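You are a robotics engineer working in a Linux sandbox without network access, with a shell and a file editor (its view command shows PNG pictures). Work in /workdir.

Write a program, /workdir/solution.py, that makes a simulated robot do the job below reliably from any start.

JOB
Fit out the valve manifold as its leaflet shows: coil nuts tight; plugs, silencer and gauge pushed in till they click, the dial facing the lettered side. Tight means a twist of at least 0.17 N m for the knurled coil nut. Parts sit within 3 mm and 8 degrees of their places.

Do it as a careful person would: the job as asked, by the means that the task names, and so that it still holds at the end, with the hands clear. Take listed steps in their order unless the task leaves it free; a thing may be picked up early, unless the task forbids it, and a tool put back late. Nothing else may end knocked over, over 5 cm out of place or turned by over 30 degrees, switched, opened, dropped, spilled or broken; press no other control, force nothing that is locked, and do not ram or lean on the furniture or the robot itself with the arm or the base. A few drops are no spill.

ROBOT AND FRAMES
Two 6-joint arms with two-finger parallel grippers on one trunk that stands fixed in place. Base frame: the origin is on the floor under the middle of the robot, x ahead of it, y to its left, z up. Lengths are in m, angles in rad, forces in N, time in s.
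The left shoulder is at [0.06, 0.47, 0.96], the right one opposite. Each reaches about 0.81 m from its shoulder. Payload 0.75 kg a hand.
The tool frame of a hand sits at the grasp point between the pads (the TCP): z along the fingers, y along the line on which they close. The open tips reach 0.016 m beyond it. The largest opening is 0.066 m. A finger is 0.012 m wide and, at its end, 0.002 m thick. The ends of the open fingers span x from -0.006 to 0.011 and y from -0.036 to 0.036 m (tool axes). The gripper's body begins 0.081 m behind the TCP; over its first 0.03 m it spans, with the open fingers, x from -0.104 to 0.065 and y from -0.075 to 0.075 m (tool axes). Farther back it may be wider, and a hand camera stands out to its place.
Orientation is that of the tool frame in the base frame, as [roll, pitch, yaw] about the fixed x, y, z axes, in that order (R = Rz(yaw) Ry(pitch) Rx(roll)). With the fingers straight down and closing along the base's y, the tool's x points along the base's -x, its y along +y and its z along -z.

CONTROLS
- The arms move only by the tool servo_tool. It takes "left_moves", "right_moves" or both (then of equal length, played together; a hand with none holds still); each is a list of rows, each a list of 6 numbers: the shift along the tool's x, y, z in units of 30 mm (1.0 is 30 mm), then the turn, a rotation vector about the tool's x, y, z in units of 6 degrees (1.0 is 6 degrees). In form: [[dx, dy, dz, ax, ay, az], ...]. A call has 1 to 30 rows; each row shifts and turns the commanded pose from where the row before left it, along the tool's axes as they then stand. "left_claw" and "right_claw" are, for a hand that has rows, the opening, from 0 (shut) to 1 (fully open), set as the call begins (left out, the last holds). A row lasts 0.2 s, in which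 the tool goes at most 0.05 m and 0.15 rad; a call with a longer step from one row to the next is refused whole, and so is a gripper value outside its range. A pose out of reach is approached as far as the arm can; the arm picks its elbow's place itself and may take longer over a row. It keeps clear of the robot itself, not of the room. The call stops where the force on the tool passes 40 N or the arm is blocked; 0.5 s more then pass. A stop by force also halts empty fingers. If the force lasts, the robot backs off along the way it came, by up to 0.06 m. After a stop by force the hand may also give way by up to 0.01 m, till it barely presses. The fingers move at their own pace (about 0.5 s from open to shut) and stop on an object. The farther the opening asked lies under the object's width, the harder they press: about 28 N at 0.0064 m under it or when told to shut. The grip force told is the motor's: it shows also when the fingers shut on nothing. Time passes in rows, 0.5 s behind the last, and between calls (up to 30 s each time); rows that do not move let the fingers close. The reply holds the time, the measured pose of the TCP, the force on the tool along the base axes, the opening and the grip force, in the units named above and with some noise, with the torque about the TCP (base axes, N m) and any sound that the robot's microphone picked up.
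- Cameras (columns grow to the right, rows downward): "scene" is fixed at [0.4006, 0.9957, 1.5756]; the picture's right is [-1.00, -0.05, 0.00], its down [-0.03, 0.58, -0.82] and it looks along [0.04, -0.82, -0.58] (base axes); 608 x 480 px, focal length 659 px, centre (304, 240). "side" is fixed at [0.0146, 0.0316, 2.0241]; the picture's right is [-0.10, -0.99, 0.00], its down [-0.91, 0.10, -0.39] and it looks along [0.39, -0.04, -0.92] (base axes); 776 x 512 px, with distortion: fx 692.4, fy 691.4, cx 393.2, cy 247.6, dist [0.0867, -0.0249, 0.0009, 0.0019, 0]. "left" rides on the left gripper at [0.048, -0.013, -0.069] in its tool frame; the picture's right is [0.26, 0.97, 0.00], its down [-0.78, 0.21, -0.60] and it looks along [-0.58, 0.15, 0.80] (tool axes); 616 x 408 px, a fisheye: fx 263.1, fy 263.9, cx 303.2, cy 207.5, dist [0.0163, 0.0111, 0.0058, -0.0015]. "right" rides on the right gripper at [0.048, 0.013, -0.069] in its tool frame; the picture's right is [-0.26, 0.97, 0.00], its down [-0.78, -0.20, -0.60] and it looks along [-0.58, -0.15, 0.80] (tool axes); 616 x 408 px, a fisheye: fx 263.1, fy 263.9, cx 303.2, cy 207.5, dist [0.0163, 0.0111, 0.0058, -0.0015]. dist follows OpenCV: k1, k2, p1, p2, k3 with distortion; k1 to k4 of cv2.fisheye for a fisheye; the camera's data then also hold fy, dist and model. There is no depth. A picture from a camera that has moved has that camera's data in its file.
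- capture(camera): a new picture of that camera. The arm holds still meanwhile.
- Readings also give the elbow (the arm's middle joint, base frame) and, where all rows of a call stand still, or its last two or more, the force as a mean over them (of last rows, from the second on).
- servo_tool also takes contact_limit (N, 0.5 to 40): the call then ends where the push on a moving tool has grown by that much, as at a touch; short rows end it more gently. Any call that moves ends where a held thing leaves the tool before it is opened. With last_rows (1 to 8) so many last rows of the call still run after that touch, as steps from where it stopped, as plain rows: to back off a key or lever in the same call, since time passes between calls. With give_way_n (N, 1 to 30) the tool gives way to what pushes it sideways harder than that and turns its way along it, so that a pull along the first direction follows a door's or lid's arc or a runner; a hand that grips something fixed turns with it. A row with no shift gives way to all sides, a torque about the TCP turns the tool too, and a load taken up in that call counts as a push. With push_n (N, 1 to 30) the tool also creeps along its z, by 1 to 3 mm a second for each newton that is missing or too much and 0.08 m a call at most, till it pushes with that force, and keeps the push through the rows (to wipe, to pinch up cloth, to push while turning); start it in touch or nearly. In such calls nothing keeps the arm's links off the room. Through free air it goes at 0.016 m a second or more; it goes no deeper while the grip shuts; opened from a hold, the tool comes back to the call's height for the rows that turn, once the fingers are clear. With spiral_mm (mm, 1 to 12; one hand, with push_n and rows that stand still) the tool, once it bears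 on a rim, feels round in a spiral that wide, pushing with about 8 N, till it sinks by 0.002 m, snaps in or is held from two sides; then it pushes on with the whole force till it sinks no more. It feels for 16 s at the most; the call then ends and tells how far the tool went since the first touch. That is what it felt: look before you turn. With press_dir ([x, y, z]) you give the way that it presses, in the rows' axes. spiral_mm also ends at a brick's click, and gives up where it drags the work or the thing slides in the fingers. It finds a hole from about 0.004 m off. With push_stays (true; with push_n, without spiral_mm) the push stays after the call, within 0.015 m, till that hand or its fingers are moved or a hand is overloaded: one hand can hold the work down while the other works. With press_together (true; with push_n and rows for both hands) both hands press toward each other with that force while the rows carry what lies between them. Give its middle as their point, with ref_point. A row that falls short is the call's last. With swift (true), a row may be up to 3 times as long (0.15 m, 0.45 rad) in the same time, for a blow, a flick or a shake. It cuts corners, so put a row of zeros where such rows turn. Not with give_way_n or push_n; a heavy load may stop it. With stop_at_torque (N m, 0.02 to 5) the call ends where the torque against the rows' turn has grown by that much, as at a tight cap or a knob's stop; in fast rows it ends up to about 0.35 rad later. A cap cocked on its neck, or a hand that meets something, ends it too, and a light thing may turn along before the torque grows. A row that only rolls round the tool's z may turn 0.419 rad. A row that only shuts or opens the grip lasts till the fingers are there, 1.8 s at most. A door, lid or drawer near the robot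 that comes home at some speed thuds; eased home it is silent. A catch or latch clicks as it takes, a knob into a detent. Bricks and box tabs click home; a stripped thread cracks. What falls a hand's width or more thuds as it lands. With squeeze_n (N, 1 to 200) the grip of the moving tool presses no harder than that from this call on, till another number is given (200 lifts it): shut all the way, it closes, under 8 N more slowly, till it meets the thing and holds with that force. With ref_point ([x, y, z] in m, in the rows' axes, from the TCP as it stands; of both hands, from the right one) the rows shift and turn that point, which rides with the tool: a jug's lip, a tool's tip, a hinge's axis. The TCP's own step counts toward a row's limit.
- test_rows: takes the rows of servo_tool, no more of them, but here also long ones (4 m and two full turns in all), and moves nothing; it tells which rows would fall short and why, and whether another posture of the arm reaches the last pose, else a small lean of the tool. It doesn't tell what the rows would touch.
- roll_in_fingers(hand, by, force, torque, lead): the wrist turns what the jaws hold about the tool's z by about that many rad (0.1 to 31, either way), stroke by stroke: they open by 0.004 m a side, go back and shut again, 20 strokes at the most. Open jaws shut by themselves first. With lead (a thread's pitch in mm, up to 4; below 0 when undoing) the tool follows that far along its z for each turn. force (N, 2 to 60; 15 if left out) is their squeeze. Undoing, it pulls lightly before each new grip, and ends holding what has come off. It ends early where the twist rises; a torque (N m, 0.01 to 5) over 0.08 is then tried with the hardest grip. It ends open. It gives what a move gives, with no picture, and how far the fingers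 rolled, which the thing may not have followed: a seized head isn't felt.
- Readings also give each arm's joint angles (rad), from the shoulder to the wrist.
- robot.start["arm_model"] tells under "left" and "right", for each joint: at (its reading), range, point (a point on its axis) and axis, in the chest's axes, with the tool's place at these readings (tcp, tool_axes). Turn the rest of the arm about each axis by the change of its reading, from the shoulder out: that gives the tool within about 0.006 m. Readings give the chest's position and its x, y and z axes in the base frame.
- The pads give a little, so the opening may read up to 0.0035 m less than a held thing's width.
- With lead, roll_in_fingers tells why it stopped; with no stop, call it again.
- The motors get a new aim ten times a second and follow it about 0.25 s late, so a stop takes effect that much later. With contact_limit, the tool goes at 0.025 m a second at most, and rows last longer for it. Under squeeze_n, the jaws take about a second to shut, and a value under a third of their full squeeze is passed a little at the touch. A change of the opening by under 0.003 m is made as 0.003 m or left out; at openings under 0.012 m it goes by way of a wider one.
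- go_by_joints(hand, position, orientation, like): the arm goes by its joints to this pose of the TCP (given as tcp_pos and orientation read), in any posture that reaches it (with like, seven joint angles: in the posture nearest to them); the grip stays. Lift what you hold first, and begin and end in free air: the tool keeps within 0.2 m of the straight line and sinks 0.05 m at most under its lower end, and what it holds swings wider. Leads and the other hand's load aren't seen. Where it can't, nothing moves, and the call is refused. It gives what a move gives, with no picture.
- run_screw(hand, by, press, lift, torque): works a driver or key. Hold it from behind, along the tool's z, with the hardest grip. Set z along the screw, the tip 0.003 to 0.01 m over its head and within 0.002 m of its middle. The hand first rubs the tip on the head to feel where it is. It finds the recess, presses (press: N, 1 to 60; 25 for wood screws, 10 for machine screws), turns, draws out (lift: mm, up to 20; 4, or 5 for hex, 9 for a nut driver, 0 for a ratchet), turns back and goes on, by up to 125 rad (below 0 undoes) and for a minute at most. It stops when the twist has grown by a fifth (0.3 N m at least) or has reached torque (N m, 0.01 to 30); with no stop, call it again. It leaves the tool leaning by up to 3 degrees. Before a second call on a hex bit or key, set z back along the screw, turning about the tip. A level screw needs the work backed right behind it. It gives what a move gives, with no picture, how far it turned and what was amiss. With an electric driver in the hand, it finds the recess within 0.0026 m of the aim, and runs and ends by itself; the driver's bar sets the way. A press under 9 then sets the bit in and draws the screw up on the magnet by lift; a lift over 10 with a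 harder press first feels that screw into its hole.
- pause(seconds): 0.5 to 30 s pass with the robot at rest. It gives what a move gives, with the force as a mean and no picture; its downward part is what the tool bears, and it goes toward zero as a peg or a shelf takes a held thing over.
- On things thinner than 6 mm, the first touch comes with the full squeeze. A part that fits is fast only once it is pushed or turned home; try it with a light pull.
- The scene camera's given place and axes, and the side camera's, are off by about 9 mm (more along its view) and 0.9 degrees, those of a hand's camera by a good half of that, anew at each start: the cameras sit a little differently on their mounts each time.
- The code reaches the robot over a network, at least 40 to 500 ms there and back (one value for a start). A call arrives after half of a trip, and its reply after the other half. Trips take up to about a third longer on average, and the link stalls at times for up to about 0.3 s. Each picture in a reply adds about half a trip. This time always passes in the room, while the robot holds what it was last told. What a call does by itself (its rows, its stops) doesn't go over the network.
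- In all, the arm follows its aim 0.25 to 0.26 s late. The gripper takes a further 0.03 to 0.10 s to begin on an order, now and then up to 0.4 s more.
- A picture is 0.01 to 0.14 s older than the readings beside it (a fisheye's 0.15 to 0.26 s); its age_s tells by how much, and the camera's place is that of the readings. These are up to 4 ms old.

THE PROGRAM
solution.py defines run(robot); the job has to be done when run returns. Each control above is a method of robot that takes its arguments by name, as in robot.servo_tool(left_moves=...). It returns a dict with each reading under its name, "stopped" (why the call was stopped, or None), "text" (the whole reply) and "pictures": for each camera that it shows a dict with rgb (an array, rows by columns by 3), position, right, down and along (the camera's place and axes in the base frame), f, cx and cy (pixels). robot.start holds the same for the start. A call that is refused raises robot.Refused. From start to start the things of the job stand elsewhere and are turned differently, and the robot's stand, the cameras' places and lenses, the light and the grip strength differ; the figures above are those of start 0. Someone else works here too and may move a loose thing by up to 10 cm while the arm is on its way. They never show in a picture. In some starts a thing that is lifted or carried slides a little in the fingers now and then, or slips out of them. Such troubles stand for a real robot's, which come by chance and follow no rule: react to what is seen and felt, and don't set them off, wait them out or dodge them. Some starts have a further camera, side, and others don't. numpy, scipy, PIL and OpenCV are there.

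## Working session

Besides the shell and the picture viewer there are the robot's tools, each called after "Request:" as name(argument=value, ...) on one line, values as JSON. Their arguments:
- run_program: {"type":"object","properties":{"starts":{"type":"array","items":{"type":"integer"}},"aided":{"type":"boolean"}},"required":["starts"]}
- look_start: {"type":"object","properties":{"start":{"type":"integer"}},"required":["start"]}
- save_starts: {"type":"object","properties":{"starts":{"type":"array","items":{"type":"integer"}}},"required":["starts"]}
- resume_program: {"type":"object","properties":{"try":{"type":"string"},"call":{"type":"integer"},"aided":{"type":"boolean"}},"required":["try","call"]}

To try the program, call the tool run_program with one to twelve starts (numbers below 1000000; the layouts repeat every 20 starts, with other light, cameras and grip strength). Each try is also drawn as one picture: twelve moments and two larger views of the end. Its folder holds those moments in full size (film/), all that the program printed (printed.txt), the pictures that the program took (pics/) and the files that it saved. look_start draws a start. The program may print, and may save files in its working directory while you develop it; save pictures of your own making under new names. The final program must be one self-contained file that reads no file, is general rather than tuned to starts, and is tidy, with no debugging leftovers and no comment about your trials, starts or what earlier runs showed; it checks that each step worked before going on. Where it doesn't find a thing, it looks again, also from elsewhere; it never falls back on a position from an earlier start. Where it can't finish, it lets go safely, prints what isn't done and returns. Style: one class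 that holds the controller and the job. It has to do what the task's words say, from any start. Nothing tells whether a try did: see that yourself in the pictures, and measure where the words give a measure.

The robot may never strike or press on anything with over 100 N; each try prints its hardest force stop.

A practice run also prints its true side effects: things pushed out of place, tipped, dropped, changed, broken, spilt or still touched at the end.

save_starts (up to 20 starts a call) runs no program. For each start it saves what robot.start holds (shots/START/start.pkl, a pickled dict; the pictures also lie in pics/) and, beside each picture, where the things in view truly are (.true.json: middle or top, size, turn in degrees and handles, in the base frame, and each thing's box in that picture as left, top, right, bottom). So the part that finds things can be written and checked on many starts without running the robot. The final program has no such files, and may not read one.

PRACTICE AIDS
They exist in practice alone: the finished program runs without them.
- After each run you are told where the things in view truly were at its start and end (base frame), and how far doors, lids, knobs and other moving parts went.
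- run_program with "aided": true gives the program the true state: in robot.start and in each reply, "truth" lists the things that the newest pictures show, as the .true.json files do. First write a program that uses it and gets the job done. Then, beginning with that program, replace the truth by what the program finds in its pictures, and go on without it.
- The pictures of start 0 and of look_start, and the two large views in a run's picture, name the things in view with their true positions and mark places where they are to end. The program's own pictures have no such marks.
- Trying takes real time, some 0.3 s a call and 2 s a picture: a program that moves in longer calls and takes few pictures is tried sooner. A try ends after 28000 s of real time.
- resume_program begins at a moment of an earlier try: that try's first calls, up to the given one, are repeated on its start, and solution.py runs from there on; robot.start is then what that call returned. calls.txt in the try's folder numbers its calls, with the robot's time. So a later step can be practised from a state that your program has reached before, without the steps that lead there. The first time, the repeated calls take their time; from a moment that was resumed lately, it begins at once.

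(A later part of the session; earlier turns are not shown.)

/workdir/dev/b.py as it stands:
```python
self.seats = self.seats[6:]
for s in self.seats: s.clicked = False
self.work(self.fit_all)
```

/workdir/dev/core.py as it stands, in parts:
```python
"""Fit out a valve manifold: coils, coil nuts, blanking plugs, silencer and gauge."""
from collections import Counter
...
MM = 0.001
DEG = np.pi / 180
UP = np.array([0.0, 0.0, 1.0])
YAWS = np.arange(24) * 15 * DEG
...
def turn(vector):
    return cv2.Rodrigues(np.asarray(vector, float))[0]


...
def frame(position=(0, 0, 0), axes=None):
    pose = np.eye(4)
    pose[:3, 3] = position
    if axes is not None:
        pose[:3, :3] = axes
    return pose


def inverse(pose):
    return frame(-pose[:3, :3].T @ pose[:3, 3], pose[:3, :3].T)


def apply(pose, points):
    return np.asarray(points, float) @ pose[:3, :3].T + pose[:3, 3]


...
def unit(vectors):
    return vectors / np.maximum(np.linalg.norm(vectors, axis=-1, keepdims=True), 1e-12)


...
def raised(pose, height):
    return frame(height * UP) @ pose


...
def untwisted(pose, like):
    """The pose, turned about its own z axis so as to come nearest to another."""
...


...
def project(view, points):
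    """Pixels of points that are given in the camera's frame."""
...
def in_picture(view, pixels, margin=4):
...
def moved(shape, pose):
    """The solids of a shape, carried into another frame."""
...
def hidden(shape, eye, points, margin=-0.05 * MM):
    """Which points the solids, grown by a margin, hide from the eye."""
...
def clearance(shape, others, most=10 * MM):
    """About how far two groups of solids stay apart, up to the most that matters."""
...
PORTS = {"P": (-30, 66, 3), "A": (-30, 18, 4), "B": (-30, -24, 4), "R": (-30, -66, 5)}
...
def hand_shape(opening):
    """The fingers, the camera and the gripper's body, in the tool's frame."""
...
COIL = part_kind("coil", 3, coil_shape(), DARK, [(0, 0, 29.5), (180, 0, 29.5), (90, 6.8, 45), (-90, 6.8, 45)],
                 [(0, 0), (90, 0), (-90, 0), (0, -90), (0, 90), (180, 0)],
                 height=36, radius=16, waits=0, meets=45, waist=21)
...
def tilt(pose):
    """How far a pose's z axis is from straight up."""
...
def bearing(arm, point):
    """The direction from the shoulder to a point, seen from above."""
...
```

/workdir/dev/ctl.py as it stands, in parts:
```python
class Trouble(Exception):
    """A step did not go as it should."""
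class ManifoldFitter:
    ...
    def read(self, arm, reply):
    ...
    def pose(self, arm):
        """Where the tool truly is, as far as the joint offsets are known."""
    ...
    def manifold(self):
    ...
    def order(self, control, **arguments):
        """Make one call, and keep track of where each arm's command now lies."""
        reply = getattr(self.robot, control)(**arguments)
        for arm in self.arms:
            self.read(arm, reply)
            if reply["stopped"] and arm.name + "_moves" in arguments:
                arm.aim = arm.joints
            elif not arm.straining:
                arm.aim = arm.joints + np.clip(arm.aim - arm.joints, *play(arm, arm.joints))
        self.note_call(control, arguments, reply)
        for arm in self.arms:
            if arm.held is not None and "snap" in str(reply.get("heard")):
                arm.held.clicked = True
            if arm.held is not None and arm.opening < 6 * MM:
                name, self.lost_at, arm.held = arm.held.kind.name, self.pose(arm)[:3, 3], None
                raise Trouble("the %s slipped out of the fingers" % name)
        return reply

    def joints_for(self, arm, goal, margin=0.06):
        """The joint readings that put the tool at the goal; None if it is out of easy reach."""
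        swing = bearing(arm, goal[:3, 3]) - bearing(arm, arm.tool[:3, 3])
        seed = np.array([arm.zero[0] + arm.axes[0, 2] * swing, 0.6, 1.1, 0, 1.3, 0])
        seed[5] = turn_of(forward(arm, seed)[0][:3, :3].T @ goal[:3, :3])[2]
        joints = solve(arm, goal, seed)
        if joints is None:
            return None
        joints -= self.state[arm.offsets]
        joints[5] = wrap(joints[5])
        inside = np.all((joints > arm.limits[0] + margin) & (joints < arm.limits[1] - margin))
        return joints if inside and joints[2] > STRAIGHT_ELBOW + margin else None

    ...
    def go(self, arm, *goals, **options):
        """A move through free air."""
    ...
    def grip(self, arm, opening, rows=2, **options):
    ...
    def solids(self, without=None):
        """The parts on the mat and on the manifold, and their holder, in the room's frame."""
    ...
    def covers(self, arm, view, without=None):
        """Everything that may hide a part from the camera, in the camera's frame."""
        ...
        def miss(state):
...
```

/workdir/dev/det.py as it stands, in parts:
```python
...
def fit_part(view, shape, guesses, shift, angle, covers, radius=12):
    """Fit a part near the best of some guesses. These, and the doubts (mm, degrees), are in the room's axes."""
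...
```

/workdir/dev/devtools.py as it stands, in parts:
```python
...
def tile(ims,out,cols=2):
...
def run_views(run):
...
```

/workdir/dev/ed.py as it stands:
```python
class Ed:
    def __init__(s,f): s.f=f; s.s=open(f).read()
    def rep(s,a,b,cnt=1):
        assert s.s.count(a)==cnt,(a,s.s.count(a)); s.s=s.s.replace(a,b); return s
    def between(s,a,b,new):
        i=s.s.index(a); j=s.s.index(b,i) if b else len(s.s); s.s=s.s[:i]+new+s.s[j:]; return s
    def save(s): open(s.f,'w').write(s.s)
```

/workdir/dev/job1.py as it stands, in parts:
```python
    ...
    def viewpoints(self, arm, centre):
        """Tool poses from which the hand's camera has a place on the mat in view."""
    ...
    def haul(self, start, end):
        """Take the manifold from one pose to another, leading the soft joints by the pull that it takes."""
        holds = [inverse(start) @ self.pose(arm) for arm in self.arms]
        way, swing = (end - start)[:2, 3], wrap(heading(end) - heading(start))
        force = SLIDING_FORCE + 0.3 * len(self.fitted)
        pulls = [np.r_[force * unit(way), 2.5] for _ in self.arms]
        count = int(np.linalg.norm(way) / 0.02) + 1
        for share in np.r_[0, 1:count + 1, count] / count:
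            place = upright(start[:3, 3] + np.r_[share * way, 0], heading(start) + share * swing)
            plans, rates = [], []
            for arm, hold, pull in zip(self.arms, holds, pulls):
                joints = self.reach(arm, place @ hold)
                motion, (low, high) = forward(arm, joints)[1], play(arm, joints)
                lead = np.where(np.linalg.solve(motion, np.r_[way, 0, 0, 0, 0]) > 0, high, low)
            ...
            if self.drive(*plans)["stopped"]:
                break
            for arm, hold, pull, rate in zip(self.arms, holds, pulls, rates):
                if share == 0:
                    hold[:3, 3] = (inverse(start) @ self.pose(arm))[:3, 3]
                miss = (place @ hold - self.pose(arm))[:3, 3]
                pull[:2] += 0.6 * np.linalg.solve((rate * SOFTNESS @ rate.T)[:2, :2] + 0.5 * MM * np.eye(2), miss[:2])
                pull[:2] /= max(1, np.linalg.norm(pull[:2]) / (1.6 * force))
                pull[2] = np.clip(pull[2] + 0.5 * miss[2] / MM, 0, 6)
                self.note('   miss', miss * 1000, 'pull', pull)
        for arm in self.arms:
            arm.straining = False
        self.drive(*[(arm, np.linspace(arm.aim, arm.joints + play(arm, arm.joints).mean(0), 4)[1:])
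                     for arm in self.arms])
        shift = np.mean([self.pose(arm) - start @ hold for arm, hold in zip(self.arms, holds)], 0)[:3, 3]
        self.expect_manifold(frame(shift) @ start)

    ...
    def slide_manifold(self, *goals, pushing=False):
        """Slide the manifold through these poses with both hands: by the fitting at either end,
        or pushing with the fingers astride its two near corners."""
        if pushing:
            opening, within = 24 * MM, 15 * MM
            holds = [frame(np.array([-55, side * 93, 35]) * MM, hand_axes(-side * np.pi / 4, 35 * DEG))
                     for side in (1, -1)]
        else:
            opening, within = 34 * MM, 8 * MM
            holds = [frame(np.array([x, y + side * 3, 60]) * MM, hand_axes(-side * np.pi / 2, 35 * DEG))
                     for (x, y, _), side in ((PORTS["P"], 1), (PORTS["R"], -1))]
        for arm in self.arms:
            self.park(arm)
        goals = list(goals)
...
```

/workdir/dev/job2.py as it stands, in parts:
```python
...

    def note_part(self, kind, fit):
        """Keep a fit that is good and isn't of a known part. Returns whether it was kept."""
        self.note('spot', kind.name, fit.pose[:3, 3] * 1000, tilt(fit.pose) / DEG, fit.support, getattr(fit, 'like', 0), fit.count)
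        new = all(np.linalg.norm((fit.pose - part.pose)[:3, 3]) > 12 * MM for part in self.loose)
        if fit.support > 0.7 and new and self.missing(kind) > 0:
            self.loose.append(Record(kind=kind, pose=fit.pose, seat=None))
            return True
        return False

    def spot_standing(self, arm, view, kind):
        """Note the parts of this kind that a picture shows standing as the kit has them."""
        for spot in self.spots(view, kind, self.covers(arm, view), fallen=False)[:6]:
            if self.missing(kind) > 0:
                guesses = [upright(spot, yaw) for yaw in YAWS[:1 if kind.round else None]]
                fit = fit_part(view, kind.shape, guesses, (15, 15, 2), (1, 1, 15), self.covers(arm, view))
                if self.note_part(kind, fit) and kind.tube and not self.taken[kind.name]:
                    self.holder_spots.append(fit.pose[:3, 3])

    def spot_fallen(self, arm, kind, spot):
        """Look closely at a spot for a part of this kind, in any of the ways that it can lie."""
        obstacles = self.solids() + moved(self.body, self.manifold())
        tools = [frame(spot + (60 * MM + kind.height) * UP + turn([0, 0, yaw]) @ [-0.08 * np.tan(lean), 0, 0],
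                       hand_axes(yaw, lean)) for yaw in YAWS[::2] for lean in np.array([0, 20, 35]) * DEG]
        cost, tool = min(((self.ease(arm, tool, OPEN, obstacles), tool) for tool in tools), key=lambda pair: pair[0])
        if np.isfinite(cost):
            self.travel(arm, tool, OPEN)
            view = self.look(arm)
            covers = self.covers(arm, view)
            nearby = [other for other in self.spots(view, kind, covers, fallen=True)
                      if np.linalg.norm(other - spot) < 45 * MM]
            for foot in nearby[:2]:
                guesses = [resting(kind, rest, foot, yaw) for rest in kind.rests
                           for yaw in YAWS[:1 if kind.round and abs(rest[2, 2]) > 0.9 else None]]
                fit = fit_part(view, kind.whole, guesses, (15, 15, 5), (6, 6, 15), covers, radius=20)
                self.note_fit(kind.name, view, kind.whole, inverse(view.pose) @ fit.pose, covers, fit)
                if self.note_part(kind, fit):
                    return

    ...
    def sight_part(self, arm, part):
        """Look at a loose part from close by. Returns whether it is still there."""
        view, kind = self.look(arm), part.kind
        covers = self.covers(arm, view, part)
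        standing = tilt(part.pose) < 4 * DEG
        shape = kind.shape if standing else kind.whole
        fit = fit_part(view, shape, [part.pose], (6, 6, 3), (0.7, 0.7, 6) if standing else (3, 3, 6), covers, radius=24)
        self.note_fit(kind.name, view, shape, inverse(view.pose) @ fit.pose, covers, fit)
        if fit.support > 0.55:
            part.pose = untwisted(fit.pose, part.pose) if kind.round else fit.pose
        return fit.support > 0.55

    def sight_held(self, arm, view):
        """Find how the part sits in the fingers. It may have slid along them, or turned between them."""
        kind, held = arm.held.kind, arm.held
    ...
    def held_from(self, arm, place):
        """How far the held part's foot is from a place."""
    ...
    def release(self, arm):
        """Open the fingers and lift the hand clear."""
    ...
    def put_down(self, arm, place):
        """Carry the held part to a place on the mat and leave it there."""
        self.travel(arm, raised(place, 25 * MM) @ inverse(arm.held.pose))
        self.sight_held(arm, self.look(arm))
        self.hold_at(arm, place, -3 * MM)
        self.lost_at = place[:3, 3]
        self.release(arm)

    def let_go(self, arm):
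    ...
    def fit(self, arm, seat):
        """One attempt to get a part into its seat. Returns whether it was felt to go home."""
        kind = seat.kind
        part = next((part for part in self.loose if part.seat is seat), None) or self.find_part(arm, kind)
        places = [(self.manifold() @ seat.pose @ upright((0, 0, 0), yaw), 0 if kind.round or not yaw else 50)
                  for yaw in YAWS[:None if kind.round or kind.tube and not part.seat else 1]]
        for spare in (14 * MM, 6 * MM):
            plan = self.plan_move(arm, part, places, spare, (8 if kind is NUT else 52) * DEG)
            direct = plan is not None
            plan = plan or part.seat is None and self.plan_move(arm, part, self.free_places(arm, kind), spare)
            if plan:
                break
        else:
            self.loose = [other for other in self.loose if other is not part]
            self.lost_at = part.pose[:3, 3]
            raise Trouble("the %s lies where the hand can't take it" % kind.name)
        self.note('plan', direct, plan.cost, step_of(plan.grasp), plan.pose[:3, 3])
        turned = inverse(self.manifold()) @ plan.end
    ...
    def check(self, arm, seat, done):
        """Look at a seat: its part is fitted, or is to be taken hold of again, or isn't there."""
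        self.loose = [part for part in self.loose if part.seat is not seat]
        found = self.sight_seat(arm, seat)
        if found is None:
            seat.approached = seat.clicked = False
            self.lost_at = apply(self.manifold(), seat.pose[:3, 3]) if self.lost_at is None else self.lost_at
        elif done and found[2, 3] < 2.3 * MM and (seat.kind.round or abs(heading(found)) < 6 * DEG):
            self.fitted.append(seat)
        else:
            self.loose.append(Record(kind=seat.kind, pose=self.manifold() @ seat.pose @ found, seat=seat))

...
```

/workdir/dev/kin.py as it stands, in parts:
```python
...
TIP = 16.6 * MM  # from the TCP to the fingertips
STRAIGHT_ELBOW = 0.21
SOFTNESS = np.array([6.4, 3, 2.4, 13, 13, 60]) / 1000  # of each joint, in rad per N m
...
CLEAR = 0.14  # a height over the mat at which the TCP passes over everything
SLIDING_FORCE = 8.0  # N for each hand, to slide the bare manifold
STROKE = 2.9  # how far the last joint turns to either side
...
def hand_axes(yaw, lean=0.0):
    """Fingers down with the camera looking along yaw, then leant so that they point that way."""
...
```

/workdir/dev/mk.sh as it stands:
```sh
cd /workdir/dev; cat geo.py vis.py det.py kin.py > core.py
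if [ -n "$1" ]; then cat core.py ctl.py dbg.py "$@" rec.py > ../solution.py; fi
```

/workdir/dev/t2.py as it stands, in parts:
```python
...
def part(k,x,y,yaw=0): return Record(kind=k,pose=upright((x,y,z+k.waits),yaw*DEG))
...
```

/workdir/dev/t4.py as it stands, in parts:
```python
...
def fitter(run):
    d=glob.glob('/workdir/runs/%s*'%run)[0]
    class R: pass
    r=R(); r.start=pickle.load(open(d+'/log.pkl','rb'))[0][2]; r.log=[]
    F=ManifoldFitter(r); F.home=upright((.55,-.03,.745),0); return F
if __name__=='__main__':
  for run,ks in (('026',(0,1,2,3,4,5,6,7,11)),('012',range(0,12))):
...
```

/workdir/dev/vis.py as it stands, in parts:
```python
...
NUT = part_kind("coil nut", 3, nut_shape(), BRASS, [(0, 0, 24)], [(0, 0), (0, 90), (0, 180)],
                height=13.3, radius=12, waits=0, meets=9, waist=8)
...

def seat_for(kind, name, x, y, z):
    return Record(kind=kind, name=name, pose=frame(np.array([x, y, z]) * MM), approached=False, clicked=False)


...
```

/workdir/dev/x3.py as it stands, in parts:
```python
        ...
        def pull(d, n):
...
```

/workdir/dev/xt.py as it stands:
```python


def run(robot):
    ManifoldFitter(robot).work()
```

```bash
cd /workdir/dev; python3 - <<'EOF'
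from ed import Ed
e=Ed('ctl.py')
e.rep("return joints if inside and joints[2] > STRAIGHT_ELBOW + margin else None","return joints if inside and min(joints[2] - STRAIGHT_ELBOW, joints[4] - STRAIGHT_WRIST) > margin else None").save()
Ed('kin.py').rep("STRAIGHT_ELBOW = 0.21","STRAIGHT_ELBOW, STRAIGHT_WRIST = 0.21, 0.12  # the least bends with which the arm stays under control").save()
e=Ed('job1.py')
e.rep("hand_axes(-side * np.pi / 4, 35 * DEG))","hand_axes(-side * np.pi / 4, 15 * DEG))").rep("[-55, side * 93, 35]","[-51, side * 90, 38]")
e.rep("pull[2] = np.clip(pull[2] + 0.5 * miss[2] / MM, 0, 6)","pull[2] = np.clip(LIFT + 0.5 * miss[2] / MM, 0, 2 * LIFT)").rep("np.r_[force * unit(way), 2.5]","np.r_[force * unit(way), LIFT]").save()
Ed('kin.py').rep("SLIDING_FORCE = 8.0  # N for each hand, to slide the bare manifold","SLIDING_FORCE, LIFT = 8.0, 3.5  # N for each hand: to slide the bare manifold, and to lighten it meanwhile").save()
EOF
sh mk.sh job1.py job2.py xt.py; cat > t6.py <<'EOF'
from t4 import *
F=fitter('029'); F.state[12:]=.425,-.065,.746,0; F.fitted=F.seats
for lean,xy in ((35,(-55,93,35)),(20,(-52,91,38)),(15,(-51,90,38))):
  for st in ((.425,-.065),(.55,-.03),(.57,-.01),(.57,-.05)):
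    F.state[12:14]=st; out=[]
    for arm,side in zip(F.arms,(1,-1)):
        h=F.manifold()@frame(np.array([xy[0],side*xy[1],xy[2]])*MM,hand_axes(-side*np.pi/4,lean*DEG))
        q=F.joints_for(arm,h,0.02); q2=F.joints_for(arm,raised(h,.1),0.02)
        tips=apply(inverse(F.manifold())@h,[[0,0,.0166]])[0]*1000
        out.append((None if q is None else q[2:5].round(2),q2 is not None,round(clearance(moved(hand_shape(.036),h),F.solids(),.03)*1000)))
    print(lean,st,out,tips.round())
# bring holds and viewpoints
for st in ((.55,-.03),(.405,-.03),(.405,.11),(.425,-.065),(.425,-.03)):
    F.state[12:14]=st; out=[]
    for arm,(x,y,_),side in zip(F.arms,(PORTS['P'],PORTS['R']),(1,-1)):
        h=F.manifold()@frame(np.array([x,y+side*3,60])*MM,hand_axes(-side*np.pi/2,35*DEG))
        q=F.joints_for(arm,h,0.02); out.append((None if q is None else q[2:5].round(2),len(list(F.viewpoints(arm,F.state[12:15].copy())))))
    print(st,out)
EOF
python3 t6.py
```

```text
35 (0.425, -0.065) [(array([ 1.77, -0.73,  0.19]), True, 17), (None, True, 23)] [-48. -86.  21.]
35 (0.55, -0.03) [(array([1.5 , 0.09, 0.27]), True, 17), (array([1.7 , 0.44, 0.19]), True, 23)] [-48. -86.  21.]
35 (0.57, -0.01) [(array([1.49, 0.21, 0.28]), True, 17), (array([1.56, 0.3 , 0.26]), True, 23)] [-48. -86.  21.]
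35 (0.57, -0.05) [(array([1.34, 0.06, 0.35]), True, 17), (array([1.67, 0.55, 0.22]), True, 23)] [-48. -86.  21.]
20 (0.425, -0.065) [(array([ 1.53, -0.12,  0.58]), True, 11), (array([ 2.  , -0.  ,  0.34]), True, 17)] [-48. -87.  22.]
20 (0.55, -0.03) [(array([1.2 , 0.02, 0.74]), True, 11), (array([1.44, 0.07, 0.62]), True, 17)] [-48. -87.  22.]
20 (0.57, -0.01) [(array([1.19, 0.05, 0.75]), True, 11), (array([1.27, 0.06, 0.71]), True, 17)] [-48. -87.  22.]
20 (0.57, -0.05) [(array([0.98, 0.02, 0.85]), True, 11), (array([1.41, 0.11, 0.64]), True, 17)] [-48. -87.  22.]
15 (0.425, -0.065) [(array([ 1.43, -0.07,  0.73]), True, 9), (array([ 1.92, -0.  ,  0.48]), True, 14)] [-48. -87.  22.]
15 (0.55, -0.03) [(array([1.07, 0.01, 0.9 ]), True, 9), (array([1.33, 0.05, 0.77]), True, 14)] [-48. -87.  22.]
15 (0.57, -0.01) [(array([1.05, 0.03, 0.91]), True, 9), (array([1.15, 0.04, 0.86]), True, 14)] [-48. -87.  22.]
15 (0.57, -0.05) [(array([0.81, 0.01, 1.03]), True, 9), (array([1.31, 0.06, 0.79]), True, 14)] [-48. -87.  22.]
(0.55, -0.03) [(array([0.99, 0.64, 0.92]), 4), (array([1.23, 0.71, 0.88]), 4)]
(0.405, -0.03) [(array([1.68, 0.87, 0.56]), 4), (array([1.87, 0.99, 0.56]), 4)]
(0.405, 0.11) [(array([2.06, 1.07, 0.61]), 4), (array([1.36, 0.67, 0.61]), 4)]
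(0.425, -0.065) [(array([1.48, 0.76, 0.61]), 4), (array([1.89, 0.98, 0.61]), 4)]
(0.425, -0.03) [(array([1.61, 0.83, 0.6 ]), 4), (array([1.8 , 0.94, 0.6 ]), 4)]
```

```bash
cd /workdir/dev; python3 - <<'EOF'
from ed import Ed
Ed('job1.py').rep("np.pi / 4, 15 * DEG))","np.pi / 4, 20 * DEG))").rep("[-51, side * 90, 38]","[-52, side * 91, 38]").save()
EOF
sh mk.sh job1.py job2.py xt.py; grep -n "coil sup" ../runs/028*/printed.txt | cut -c1-120 | head -30; grep "^ #" ../runs/028*/printed.txt | sed -n 50,82p | cut -c1-75
```

```text
139:fit012 coil sup 1.0 0.95 168 [572.47 130.59 747.1 ] [  0.14   0.33 -80.03]
141:fit013 coil sup 0.88 0.91 163 [572.24 130.24 747.48] [ -0.03   0.12 -80.22]
151:fit015 seated coil sup 0.03 0.08 145 [428.81  51.09 786.78] [-0.67  0.57 21.14]
156:fit017 seated coil sup 0.06 0.25 92 [427.15  50.56 775.48] [  0.14  -0.64 -11.53]
161:fit019 seated coil sup 0.05 0.3 73 [427.95  50.57 775.08] [ -0.58  -0.73 -30.62]
165:fit020 coil sup 0.84 0.99 155 [530.87 164.92 747.07] [ 0.97  0.22 85.53]
169:fit021 coil sup 0.87 0.84 174 [530.9  165.26 747.53] [ 0.24  0.38 85.12]
171:fit022 coil sup 0.69 0.94 169 [530.62 165.08 746.93] [-0.37  0.59 85.17]
178:fit023 coil sup 0.86 0.76 171 [530.37 164.59 747.65] [-0.28  0.68 85.37]
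180:fit024 coil sup 0.77 0.95 169 [530.67 165.26 747.03] [-0.52  0.72 85.18]
185:fit025 held coil sup 0.65 0.94 169 [427.94  51.97 850.48] [ 0.82 -0.27 -0.1 ]
192:fit027 held coil sup 0.64 0.94 169 [427.63  51.6  841.81] [0.23 0.32 0.02]
199:fit029 held coil sup 0.7 0.94 169 [428.43  53.44 835.56] [ 0.42 -0.1   0.36]
214:fit032 seated coil sup 0.58 0.96 152 [427.44  51.19 787.33] [ 0.34 -0.46  0.56]
219:fit033 coil sup 0.0 0.05 171 [571.43 196.53 745.42] [ 0.48  0.29 -8.01]
225:fit034 coil sup 0.98 0.96 169 [595.15 100.69 747.02] [  0.72   0.22 -10.71]
229:fit035 coil sup 1.0 0.96 167 [595.31 100.14 748.99] [  0.31   0.1  -10.83]
231:fit036 coil sup 0.96 0.96 150 [594.76 100.27 747.82] [  0.09   0.2  -11.14]
236:fit037 held coil sup 0.73 0.95 150 [429.05 107.62 850.46] [ 0.32  0.11 -0.03]
243:fit039 held coil sup 0.74 0.95 150 [428.03 107.41 847.6 ] [ 0.1  -0.16  0.02]
259:fit042 seated coil sup 0.79 0.95 162 [427.49 106.13 788.44] [0.31 0.21 0.96]
264:fit043 coil sup 0.87 0.81 171 [572.45 261.47 748.46] [ 0.32  0.02 69.62]
266:fit044 coil sup 0.8 0.98 169 [572.21 261.71 747.86] [ 0.42 -0.08 69.81]
271:fit045 held coil sup 0.75 0.98 169 [428.66 164.14 854.52] [0.46 0.11 0.17]
278:fit047 held coil sup 0.74 0.98 169 [428.01 162.95 845.82] [ 0.33 -0.11 -0.02]
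293:fit050 seated coil sup 0.66 0.9 155 [427.49 162.82 788.06] [ 0.42 -0.06 -0.39]
 #45[111] r servo 6  p [376.   18.2 805.3] F [-13 -27   9] w 18.5 g 33 Tz -
 #46[113] l servo 6  p [373.8 178.  806.8] F [  9 -18  -7] w 14.7 g 33 Tz -
 #46[113] r servo 6  p [376.7  40.8 805.4] F [-13 -28  10] w 18.5 g 33 Tz -
 #47[115] l servo 6  p [373.7 179.  806.9] F [ 10 -18  -9] w 14.7 g 33 Tz 0
 #47[115] r servo 6  p [376.6  41.9 805.2] F [-11 -26   8] w 18.5 g 33 Tz -
 #48[116] l servo 3  p [373.8 179.1 807. ] F [ 4 -5 -4] w 14.7 g 33 Tz -0.0
 #48[116] r servo 3  p [376.5  42.1 805.3] F [-3 -5  2] w 18.5 g 33 Tz -0.0
 #49[118] l servo 2 claw=0.52 p [373.5 179.1 807. ] F [ 1 -1 -1] w 33.6 g 0
 #50[119] l servo 2  p [369.4 201.5 836.3] F [ 7 -5 -6] w 33.6 g 0 Tz 0.15 
 #51[121] r servo 2 claw=0.52 p [376.6  42.2 805.6] F [-2 -3  0] w 34.3 g 0
 #52[123] r servo 2  p [377.   20.2 835.1] F [ 8 11 -6] w 34.3 g 0 Tz -0.18
 #53[124] l servo 2 claw=0.52 p [368.6 202.8 837. ] F [ 5 -4 -5] w 33.6 g 0
 #55[131] r servo 23  p [ 359.7 -421.7  993.6] F [ 1  1 -7] w 34.3 g 0 Tz 0
 #56[136] l servo 18 claw=1.00 p [475.1 236.4 936.2] F [-9  6 -2] w 65.8 g 
 #58[144] l servo 13 claw=0.66 p [568.7 135.4 810. ] F [ 3 -2  4] w 43.7 g 
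 #60[147] l servo 8  p [569.9 135.6 774.5] F [ 4 -2  4] w 43.7 g 0 Tz -0.04
 #62[150] l servo 4 claw=0.00 p [569.7 135.8 773.6] F [-3  3  6] w 29.4 g 3
 #63[152] l servo 5  p [568.5 136.3 812.6] F [ 0  0 -7] w 31.1 g 0 Tz 0.05 
 #64[158] l servo 23  p [417.1  53.5 879.2] F [-2  3 -1] w 0.0 g 26 Tz -0.0
 #65[159] l servo 2 claw=0.24 p [417.1  53.6 879.2] F [ 2 -1  0] w 16.1 g 0
 #66[161] l servo 5  p [418.3  52.8 927.1] F [ 1  0 -5] w 16.1 g 0 Tz -0.05
 #68[166] l servo 10 claw=1.00 p [355.1 157.6 900.9] F [ 6 -9 -2] w 66.1 g 
 #70[172] l servo 10 claw=1.00 p [325.3 116.4 920.3] F [-2  9 -1] w 66.1 g 
 #72[177] l servo 10 claw=1.00 p [357.5 121.8 937. ] F [-7  8 -3] w 66.1 g 
 #74[185] l servo 11 claw=1.00 p [528.6 167.2 838.3] F [ 3 -2  3] w 66.1 g 
 #76[197] l servo 24 claw=0.66 p [531.  165.5 811.3] F [ 3 -2  3] w 43.0 g 
 #78[200] l servo 8  p [527.1 166.  771.7] F [ 2 -1  2] w 43.0 g 0 Tz 0.04 
 #80[203] l servo 2 claw=0.89 p [527.  166.2 770.6] F [-2  1  3] w 59.2 g 0
 #81[205] l servo 5  p [525.1 167.5 804.7] F [-1  1 -7] w 59.2 g 0 Tz 0.03 
 #82[209] l servo 10 claw=0.66 p [529.8 165.9 820. ] F [1 0 3] w 43.0 g 0 T
 #84[213] l servo 10  p [528.4 166.7 777.9] F [ 4 -2  4] w 43.0 g 0 Tz 0.03
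 #86[216] l servo 4 claw=0.00 p [528.6 166.4 777.3] F [ 7 -5  8] w 29.4 g 3
 #87[218] l servo 5  p [527.2 167.5 817.7] F [-1  1 -7] w 29.4 g 33 Tz -0.0
```

```bash
cd /workdir/dev; cat > t7.py <<'EOF'
from t4 import *
import re
def fits(run,pat):
    """(view, pose) for the recorded fits"""
    V={v.meta['i']:v for v in run_views(run)}; out=[]; last=0
    for l in open(glob.glob('/workdir/runs/%s*'%run)[0]+'/printed.txt'):
        m=re.match(r' #(\d+)\[',l)
        if m: last=int(m.group(1))
        if re.match(r'fit\d+ '+pat+' sup',l) and last+1 in V:
            a,b=[np.array(x.split(),float) for x in re.findall(r'\[([^\]]*)\]',l)]
            out.append((V[last+1],frame(a*MM,turn(b*DEG)),float(l.split('sup ')[1].split()[0])))
    return out
if __name__=='__main__':
  ims=[]
  for run in ('028','029','026'):
    for v,P,s in fits(run,'(held |seated )?coil'):
        if s<0.55: continue
        eye=apply(inverse(P),v.pose[:3,3]); d=eye-np.array([-15.8,0,18])*MM; gr=np.arcsin(-d[0]/np.linalg.norm(d))/DEG
        if gr<8: continue
        yy,zz=np.meshgrid(np.arange(16,-16,-.25),np.arange(38,-2,-.25))
        px=project(v,apply(inverse(v.pose)@P,np.stack([-15.8+0*yy,yy,zz],-1)*MM)).astype(np.float32)
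        im=np.clip(cv2.remap(v.rgb[...,::-1].copy(),px,None,cv2.INTER_CUBIC)*1.4,0,255).astype(np.uint8)
        im[80,:6]=im[80,-6:]=(0,0,255); im[8,:6]=im[152,:6]=(0,255,255)
        cv2.putText(im,'%s %d %.0f %.0f'%(run[1:],v.meta['i'],gr,np.linalg.norm(d)*1000),(2,12),0,0.42,(0,255,0),1); ims.append(im)
  print(len(ims)); tile(ims[:45],'/tmp/g.png',9)
EOF
python3 t7.py
```

```text
63
```

View /tmp/g.png

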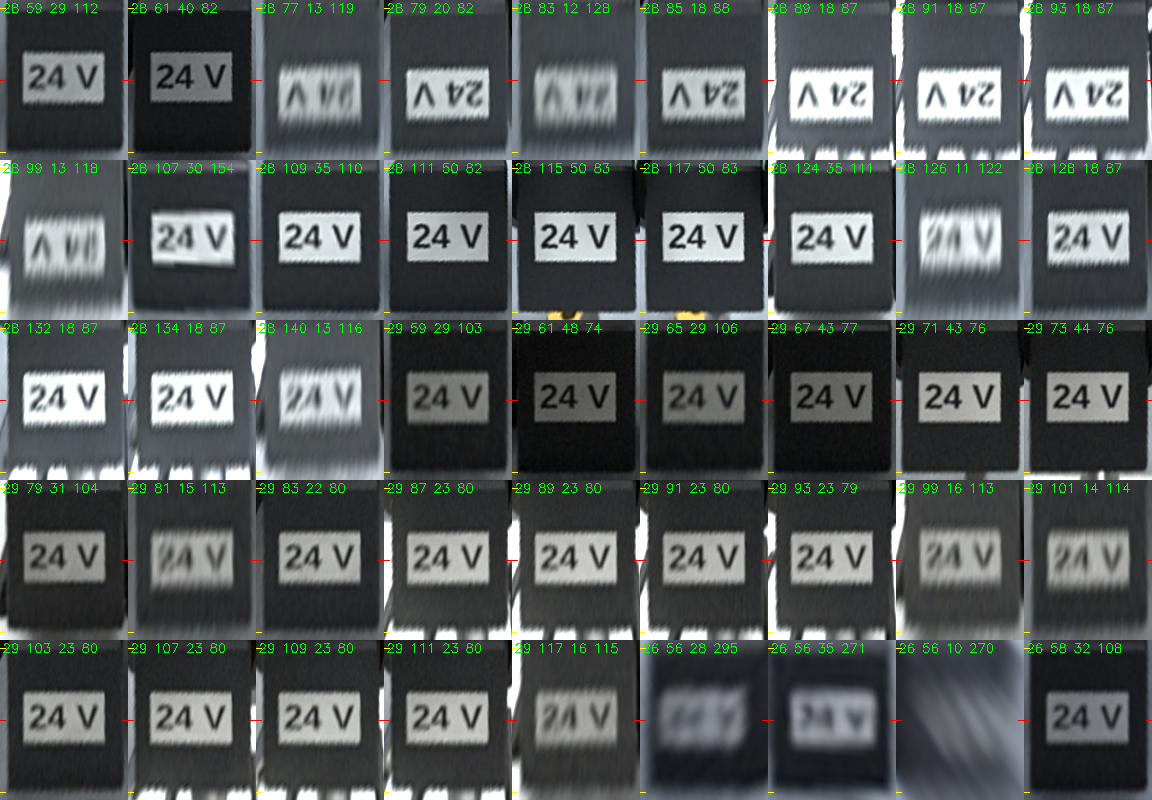

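```bash
cd /workdir/dev; grep "coil nut sup" ../runs/028*/printed.txt | grep -v held | tail -12 | cut -c1-110; cat > t8.py <<'EOF'
from t7 import *
ims=[]
sel=[(r,x) for r in ('028','029') for x in fits(r,'coil nut') if x[2]>0.5]
for run,(v,P,s) in sel:
    c=project(v,apply(inverse(v.pose)@P,[0,0,.007])); d=np.linalg.norm((P-v.pose)[:3,3]); r=int(263*.019/d)
    im=cv2.getRectSubPix(v.rgb[...,::-1].copy(),(2*r,2*r),tuple(map(float,c)))
    im=cv2.rotate(cv2.resize(np.clip(im,0,255).astype(np.uint8),(220,220),interpolation=cv2.INTER_CUBIC),cv2.ROTATE_180)
    cv2.putText(im,'%s %d %.0f'%(run,v.meta['i'],d*1000),(2,12),0,0.45,(0,255,0),1); ims.append(im)
print(len(ims)); tile(ims[:25],'/tmp/g.png',5)
EOF
python3 t8.py
```

```text
fit094 coil nut sup 0.9 0.95 102 [394.11 136.61 781.88] [-0.77 -1.56 -1.61]
fit095 coil nut sup 0.89 1.0 99 [394.22 136.93 781.95] [1.1  0.55 0.8 ]
fit096 coil nut sup 0.87 0.98 97 [393.61 136.74 782.69] [ 0.53 -1.36  0.84]
fit097 coil nut sup 0.87 0.95 98 [393.96 136.99 782.13] [ 0.63 -2.18 -3.72]
fit098 coil nut sup 0.89 0.99 107 [394.92 135.92 783.55] [-1.2   0.01  1.63]
fit099 coil nut sup 0.68 0.96 91 [392.86 137.21 785.19] [-1.19  0.24 31.65]
fit100 coil nut sup 0.53 0.94 81 [395.97 138.71 786.19] [-1.28  0.46 31.63]
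fit101 coil nut sup 1.0 0.95 38 [393.63 136.53 797.12] [  3.   179.01   2.12]
fit102 coil nut sup 0.89 1.0 102 [394.2  135.96 781.79] [-1.29  0.76  0.36]
fit103 coil nut sup 0.87 0.98 98 [393.86 136.74 782.31] [ 1.01 -0.78 -1.61]
fit104 coil nut sup 0.89 0.98 95 [393.79 136.73 782.31] [ 1.43 -1.25 -1.89]
fit105 coil nut sup 0.84 0.95 95 [393.97 136.81 782.46] [ 0.86 -2.08 -1.75]
30
```

View /tmp/g.png

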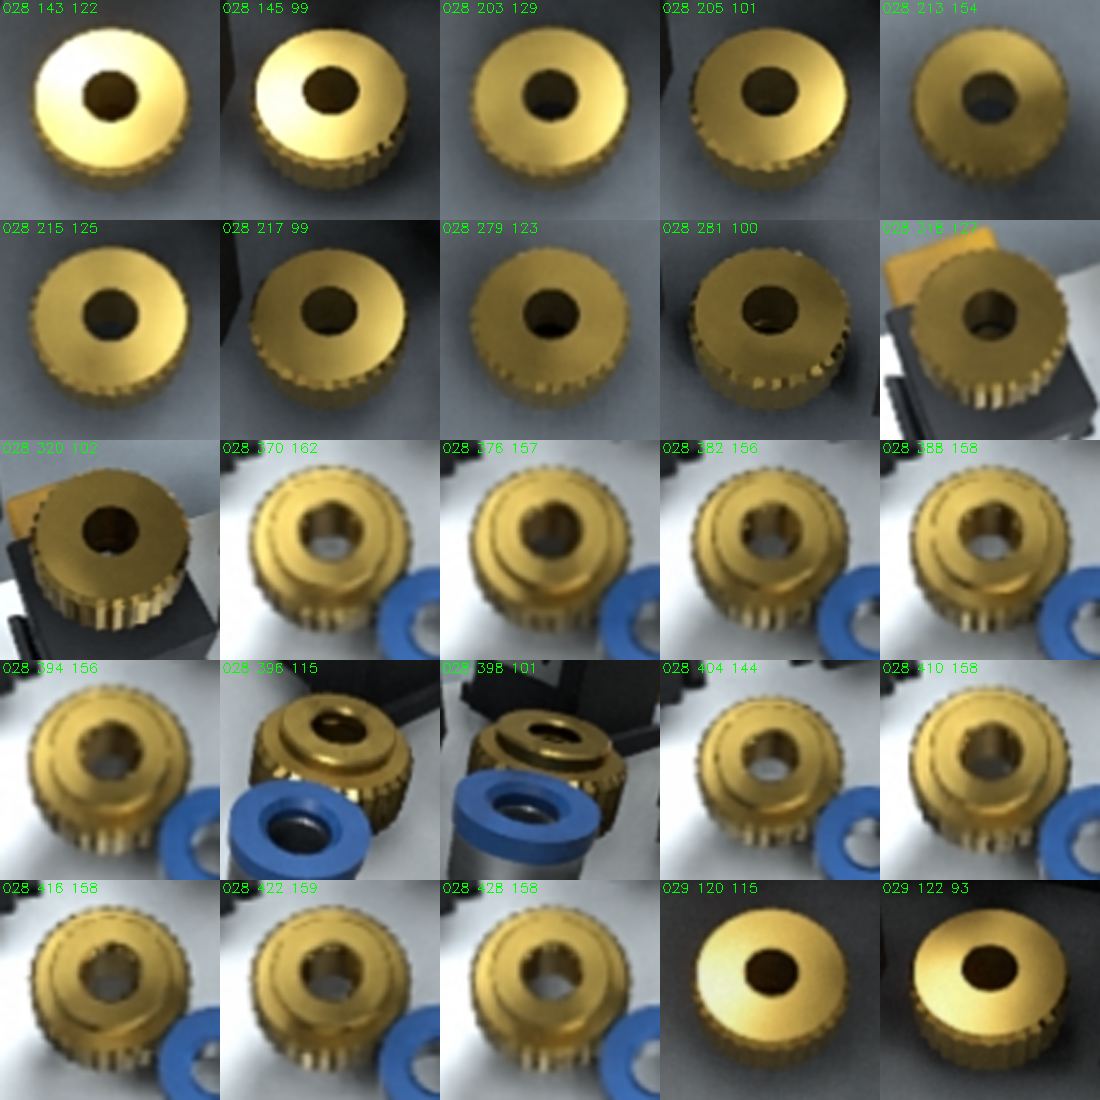

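```bash
cd /workdir/dev; cat >> det.py <<'EOF'


def face_brightness(view, pose, points, normal, covers, least_slant):
    """The picture's brightness at points (mm) on a part's face; None unless that is in plain sight."""
    pose = inverse(view.pose) @ pose
    points = apply(pose, points * MM)
    middle, pixels = points.reshape(-1, 3).mean(0), project(view, points)
    if (np.linalg.norm(middle) > 0.2 or -unit(middle) @ pose[:3, :3] @ normal < np.sin(least_slant)
            or not in_picture(view, pixels).all() or hidden(covers, np.zeros(3), points.reshape(-1, 3)).mean() > 0.1):
        return None
    return map_coordinates(view.grey + 4, [pixels[..., 1], pixels[..., 0]], order=1)


def label_inverted(view, pose, covers):
    """Whether a coil's label sits low and has the gap in its writing on the wrong side."""
    y, z = np.meshgrid(np.arange(-8, 8.1, 0.5), np.arange(9, 25, 0.5))
    shades = face_brightness(view, pose, np.stack([np.full_like(y, -15.8), y, z], -1), [-1, 0, 0], covers, 10 * DEG)
    if shades is None:
        return False
    writing = (z > 13) & (z < 20)
    gap = shades[writing & (np.abs(y + 2.2) < 0.6)].mean() - shades[writing & (np.abs(y - 2.2) < 0.6)].mean()
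    label_inverted.v = gap / np.ptp(shades), (shades[z > 21.5].mean() - shades[z < 12].mean()) / np.ptp(shades)
    return gap + shades[z > 21.5].mean() - shades[z < 12].mean() < -0.2 * np.ptp(shades)


def nut_inverted(view, pose, covers):
    """Whether a nut shows its collar where its smooth top should be, or the reverse."""
    angle, radius = np.meshgrid(YAWS, np.arange(5.8, 10.4, 0.3))
    ring = np.stack([radius * np.cos(angle), radius * np.sin(angle), np.full_like(angle, 13.3)], -1)
    for facing, smooth in ((pose, True), (pose @ NUT.upended, False)):
        shades = face_brightness(view, facing, ring, UP, covers, 35 * DEG)
        if shades is not None:
            trend = np.polynomial.polynomial.polyfit(radius[:, 0], shades, 1)
            roughness = np.std(shades - trend[0] - trend[1] * radius, 0) / shades.mean(0)
            nut_inverted.v = np.percentile(roughness, [25, 50, 75])
            return (np.median(roughness) < 0.02) != smooth
    return False
EOF
python3 - <<'EOF'
from ed import Ed
e=Ed('vis.py')
e.rep('''def seat_for(''','''COIL.upended, NUT.upended = (frame((0, 0, z * MM), turn([np.pi, 0, 0])) for z in (36.05, 16.2))


def seat_for(''').save()
EOF
sh mk.sh job1.py job2.py xt.py; cat > t8.py <<'EOF'
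from t7 import *
for run in ('028','029','027','026'):
  try:
    o=[]
    for v,P,s in fits(run,'(seated )?coil nut'):
        nut_inverted.v=None; r=nut_inverted(v,P,v.covers)
        if nut_inverted.v is not None and s>.5: o.append('%d:%d %s'%(v.meta['i'],r,(nut_inverted.v*1000).round().astype(int)))
    print(run,' '.join(o)); o=[]
    for v,P,s in fits(run,'(held |seated )?coil'):
        label_inverted.v=None; r=label_inverted(v,P,v.covers)
        if label_inverted.v is not None and s>.5: o.append('%d:%d %.2f,%.2f'%(v.meta['i'],r,*label_inverted.v))
    print(run,' '.join(o))
  except Exception as e: print(run,e)
EOF
python3 t8.py
```

```text
028 143:0 [2 3 5] 145:0 [ 2  6 11] 200:0 [3 4 6] 203:0 [3 5 6] 205:0 [4 5 7] 213:0 [ 6  8 10] 215:0 [3 4 5] 217:0 [4 7 8] 279:0 [4 6 9] 281:0 [ 7 10 16] 316:0 [4 5 6] 318:0 [5 7 9] 320:0 [ 5  6 10] 364:0 [4 4 5] 370:1 [57 74 96] 376:1 [50 74 99] 382:1 [66 80 99] 388:1 [ 57  71 104] 394:1 [51 66 91] 396:1 [102 164 263] 404:0 [ 54  86 106] 410:1 [54 64 77] 416:1 [41 53 82] 422:1 [49 57 77] 428:1 [55 63 84]
028 59:0 0.24,0.80 61:0 0.19,0.79 77:1 -0.29,-0.49 79:1 -0.26,-0.76 83:1 -0.26,-0.48 85:1 -0.26,-0.72 89:1 -0.21,-0.80 91:1 -0.21,-0.80 93:1 -0.21,-0.80 99:1 -0.44,-0.06 107:0 0.21,0.73 109:0 0.23,0.86 111:0 0.14,0.77 115:0 0.18,0.77 117:0 0.18,0.77 124:0 0.29,0.81 126:0 0.30,0.48 128:0 0.24,0.77 132:0 0.26,0.69 134:0 0.25,0.70 140:0 0.24,0.62
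029 120:0 [3 4 5] 122:0 [ 4  6 11] 170:0 [4 5 6] 179:0 [ 7  9 12] 181:0 [ 7  9 13] 183:0 [ 7 10 12] 236:0 [5 6 8] 238:0 [ 7  9 11] 240:0 [ 6 10 13] 290:0 [5 5 7]
029 59:0 0.24,0.79 61:0 0.22,0.81 65:0 0.25,0.79 67:0 0.19,0.83 71:0 0.21,0.80 73:0 0.21,0.79 79:0 0.20,0.78 81:0 0.26,0.55 83:0 0.24,0.79 87:0 0.23,0.73 89:0 0.23,0.74 91:0 0.23,0.72 93:0 0.23,0.74 99:0 0.25,0.67 101:0 0.24,0.52 103:0 0.17,0.81 107:0 0.24,0.74 109:0 0.23,0.73 111:0 0.23,0.73 117:0 0.27,0.61
027 3:0 [2 3 4] 5:0 [ 5 10 16]
027 
026 123:0 [2 3 4] 126:0 [ 5  8 19] 157:0 [5 7 8] 160:0 [5 7 9] 168:0 [3 5 6] 171:0 [5 7 9] 250:0 [ 6  8 11] 253:0 [ 6  8 11]
026 58:0 0.23,0.81 61:0 0.21,0.83 65:0 0.24,0.77 68:0 0.21,0.83 72:0 0.22,0.77 74:0 0.23,0.76 79:0 0.31,0.72 81:0 0.26,0.52 84:0 0.28,0.74 88:0 0.27,0.70 90:0 0.28,0.69 97:0 0.36,0.39 99:0 0.32,0.49 102:0 0.21,0.74 106:0 0.29,0.45 109:0 0.22,0.80 113:0 0.26,0.72 115:0 0.27,0.70 120:0 0.35,0.51
```

```bash
cd /workdir/dev; python3 - <<'EOF'
from ed import Ed
e=Ed('det.py')
e.rep('''    label_inverted.v = gap / np.ptp(shades), (shades[z > 21.5].mean() - shades[z < 12].mean()) / np.ptp(shades)
''','').rep('''            nut_inverted.v = np.percentile(roughness, [25, 50, 75])
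''','').rep("< 0.02) != smooth","< 0.025) != smooth")
e.s+='''

def right_way_up(view, kind, pose, covers):
    """The pose, turned over if the part's markings show that it lies the other way up."""
    inverted = label_inverted(view, pose, covers) if kind is COIL else kind is NUT and nut_inverted(view, pose, covers)
    return pose @ kind.upended if inverted else pose
'''
e.save()
e=Ed('job2.py')
e.rep('''    def note_part(self, kind, fit):
''','''    def note_part(self, view, covers, kind, fit):
''').rep('''            self.loose.append(Record(kind=kind, pose=fit.pose, seat=None))
''','''            self.loose.append(Record(kind=kind, pose=right_way_up(view, kind, fit.pose, covers), seat=None,
                                     disturbed=self.taken[kind.name] > 0))
''')
e.rep('''                fit = fit_part(view, kind.shape, guesses, (15, 15, 2), (1, 1, 15), self.covers(arm, view))
                if self.note_part(kind, fit) and''','''                covers = self.covers(arm, view)
                fit = fit_part(view, kind.shape, guesses, (15, 15, 2), (1, 1, 15), covers)
                if self.note_part(view, covers, kind, fit) and''')
e.rep("if self.note_part(kind, fit):","if self.note_part(view, covers, kind, fit):")
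e.rep('''        standing = tilt(part.pose) < 4 * DEG
''','''        standing = abs(part.pose[2, 2]) > np.cos(4 * DEG)
''')
e.rep('''            part.pose = untwisted(fit.pose, part.pose) if kind.round else fit.pose
''','''            pose = untwisted(fit.pose, part.pose) if kind.round else fit.pose
            part.pose = right_way_up(view, kind, pose, covers)
            if part.pose is not pose:
                raise Trouble("the %s lies the other way up" % kind.name)
''')
e.rep('''        self.lost_at = place[:3, 3]
        self.release(arm)
''','''        place = frame(self.held_from(arm, place) * [1, 1, 0]) @ place
        self.loose.append(Record(kind=arm.held.kind, pose=place, seat=None, disturbed=True))
        self.release(arm)
''')
e.rep("pose=self.manifold() @ seat.pose @ found, seat=seat))","pose=self.manifold() @ seat.pose @ found, seat=seat, disturbed=False))")
e.rep('''            direct = plan is not None
''','''            if plan and kind is COIL and part.disturbed and (plan.grasp @ inverse(arm.mount))[0, 3] > -35 * MM:
                plan = None  # the camera has to see by the label that the coil is the right way up
            direct = plan is not None
''')
e.save()
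e=Ed('ctl.py')
e.rep('''            if arm.held is not None and arm.opening < 6 * MM:
''','''            if arm.held is not None and reply[arm.name + "_gripper_force"] < 8:  # the grip is slack: see how it ends
                self.read(arm, self.robot.pause(seconds=1.5))
            if arm.held is not None and arm.opening < 6 * MM:
''').save()
EOF
cat > drop.py <<'EOF'
import types
_rise = self.rise; _dropped = Counter(); _rng = np.random.default_rng(SEED)
def rise(arm, height=45 * MM):
    _rise(arm, height)
    if arm.held is not None and not arm.held.engaged and _dropped[arm.held.kind.name] < DROPS.get(arm.held.kind.name, 0):
        _dropped[arm.held.kind.name] += 1
        p = self.pose(arm); a = _rng.uniform(-1, 1, 3)
        self.go(arm, frame(p[:3, 3] + [-0.02 + 0.02 * a[0], 0.02 * a[1], 0.005], turn(turn([0, 0, bearing(arm, p[:3, 3])]) @ [0, -LEAN * abs(a[2]), 0]) @ p[:3, :3]))
        print('DROP', arm.held.kind.name)
        held, arm.held = arm.held, None
        self.grip(arm, arm.opening + 10 * MM); arm.held = held
        self.grip(arm, 0, rows=4)
self.rise = rise
EOF
( echo "SEED, LEAN, DROPS = 1, 0.5, {'plug': 2, 'silencer': 1, 'gauge': 1}"; cat drop.py b.py ) > b2.py; sh res.sh 029_start31 a b2.py job1.py job2.py
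```

```text
CHECKPOINT a call 20 clock 588
```

Request:
resume_program(try="029_start31", call=20)

```text
start 31: the program ran to its end; ended at 122 s after 32 calls; force stops 0; side effects: none; picture: runs/031_start31/film.png
truly, at the start (base frame, m): solenoid coil middle [0.572, 0.267, 0.766], turned -20.0 degrees; solenoid coil middle [0.577, 0.193, 0.766], turned -98.0 degrees; solenoid coil middle [0.571, 0.121, 0.766], turned -170.0 degrees; knurled coil nut middle [0.49, 0.26, 0.755], turned -90.0 degrees; knurled coil nut middle [0.49, 0.194, 0.755], turned -90.0 degrees; knurled coil nut middle [0.49, 0.128, 0.755], turned -90.0 degrees; pressure gauge middle [0.59, -0.21, 0.787], turned -90.0 degrees; blanking plug middle [0.52, -0.21, 0.772], turned -90.0 degrees; blanking plug middle [0.52, -0.29, 0.772], turned -90.0 degrees; bronze silencer middle [0.59, -0.29, 0.78], turned -90.0 degrees; valve kit board middle [0.52, -0.03, 0.754], turned -90.0 degrees; valve manifold middle [0.55, -0.03, 0.79], turned -90.0 degrees; fixed jaw middle [0.61, 0.898, 0.751], turned -92.0 degrees; fixed jaw middle [0.61, 0.542, 0.751], turned 92.0 degrees
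truly, at the end (base frame, m): solenoid coil middle [0.572, 0.266, 0.766], turned -20.0 degrees; solenoid coil middle [0.576, 0.193, 0.766], turned -98.0 degrees; solenoid coil middle [0.571, 0.121, 0.766], turned -170.0 degrees; knurled coil nut middle [0.49, 0.26, 0.755], turned -90.0 degrees; knurled coil nut middle [0.49, 0.194, 0.755], turned -90.0 degrees; knurled coil nut middle [0.49, 0.128, 0.755], turned -90.0 degrees; pressure gauge middle [0.59, -0.21, 0.787], turned -90.0 degrees; blanking plug middle [0.52, -0.21, 0.772], turned -90.0 degrees; blanking plug middle [0.52, -0.29, 0.772], turned -90.0 degrees; bronze silencer middle [0.59, -0.29, 0.78], turned -90.0 degrees; valve manifold middle [0.423, -0.069, 0.79], turned -90.0 degrees; valve kit board middle [0.52, -0.03, 0.754], turned -90.0 degrees; sliding jaw middle [0.61, 0.478, 0.751], turned 92.0 degrees; fixed jaw middle [0.61, 0.542, 0.751], turned 92.0 degrees; clamping knob middle [0.697, 0.458, 0.758], turned -90.0 degrees; leaflet middle [0.814, -0.16, 0.873], turned -96.0 degrees
n fill
    self.bring(arm, station)
    ~~~~~~~~~~^^^^^^^^^^^^^^
  File "solution.py", line 1627, in bring
    self.checkpoint('LR'[arm.name == 'right'])
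    ~~~~~~~~~~~~~~~^^^^^^^^^^^^^^^^^^^^^^^^^^^
  File "solution.py", line 987, in checkpoint
    P(open('ck_%s.pkl' % name, 'wb')).dump(d)
    ~~~~~~~~~~~~~~~~~~~~~~~~~~~~~~~~~~~~~~^^^
AttributeError: Can't get local object 'run.<locals>.rise'

------------------------------------------------------------------------------------------------------------------------------------------------------------------------------------------------------------------------------------------------------------------------------------------------------------------------------------------------------------------------------------------------------------------------------------------------------------------------------------------------------------------------------------------------------------------------------------------------------------------------------------------------------------------------------------------------------------------------------------------------------------------------------------------------------------------------------------------------------------------------------------------------------------------------------------------------------------------------------------------------------------------------------------------------------------------------------------------------------------------------------------------------------------------------------------------------------------------------------------------------------------------------------------------------------------------------------------------------------------------------------------------------------------------------------------------------------------------------------------------------------------------------------------------------------------------------------------------------------------------------------------------------------------------------------------------------------------------------------------------------------------------------------------------------------------------------------------------------------------------------------------------------------------------------------------------------------------------------------------------------------------------------------------------------------------------------------------------------------------------------------------------------------------------------------------
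```

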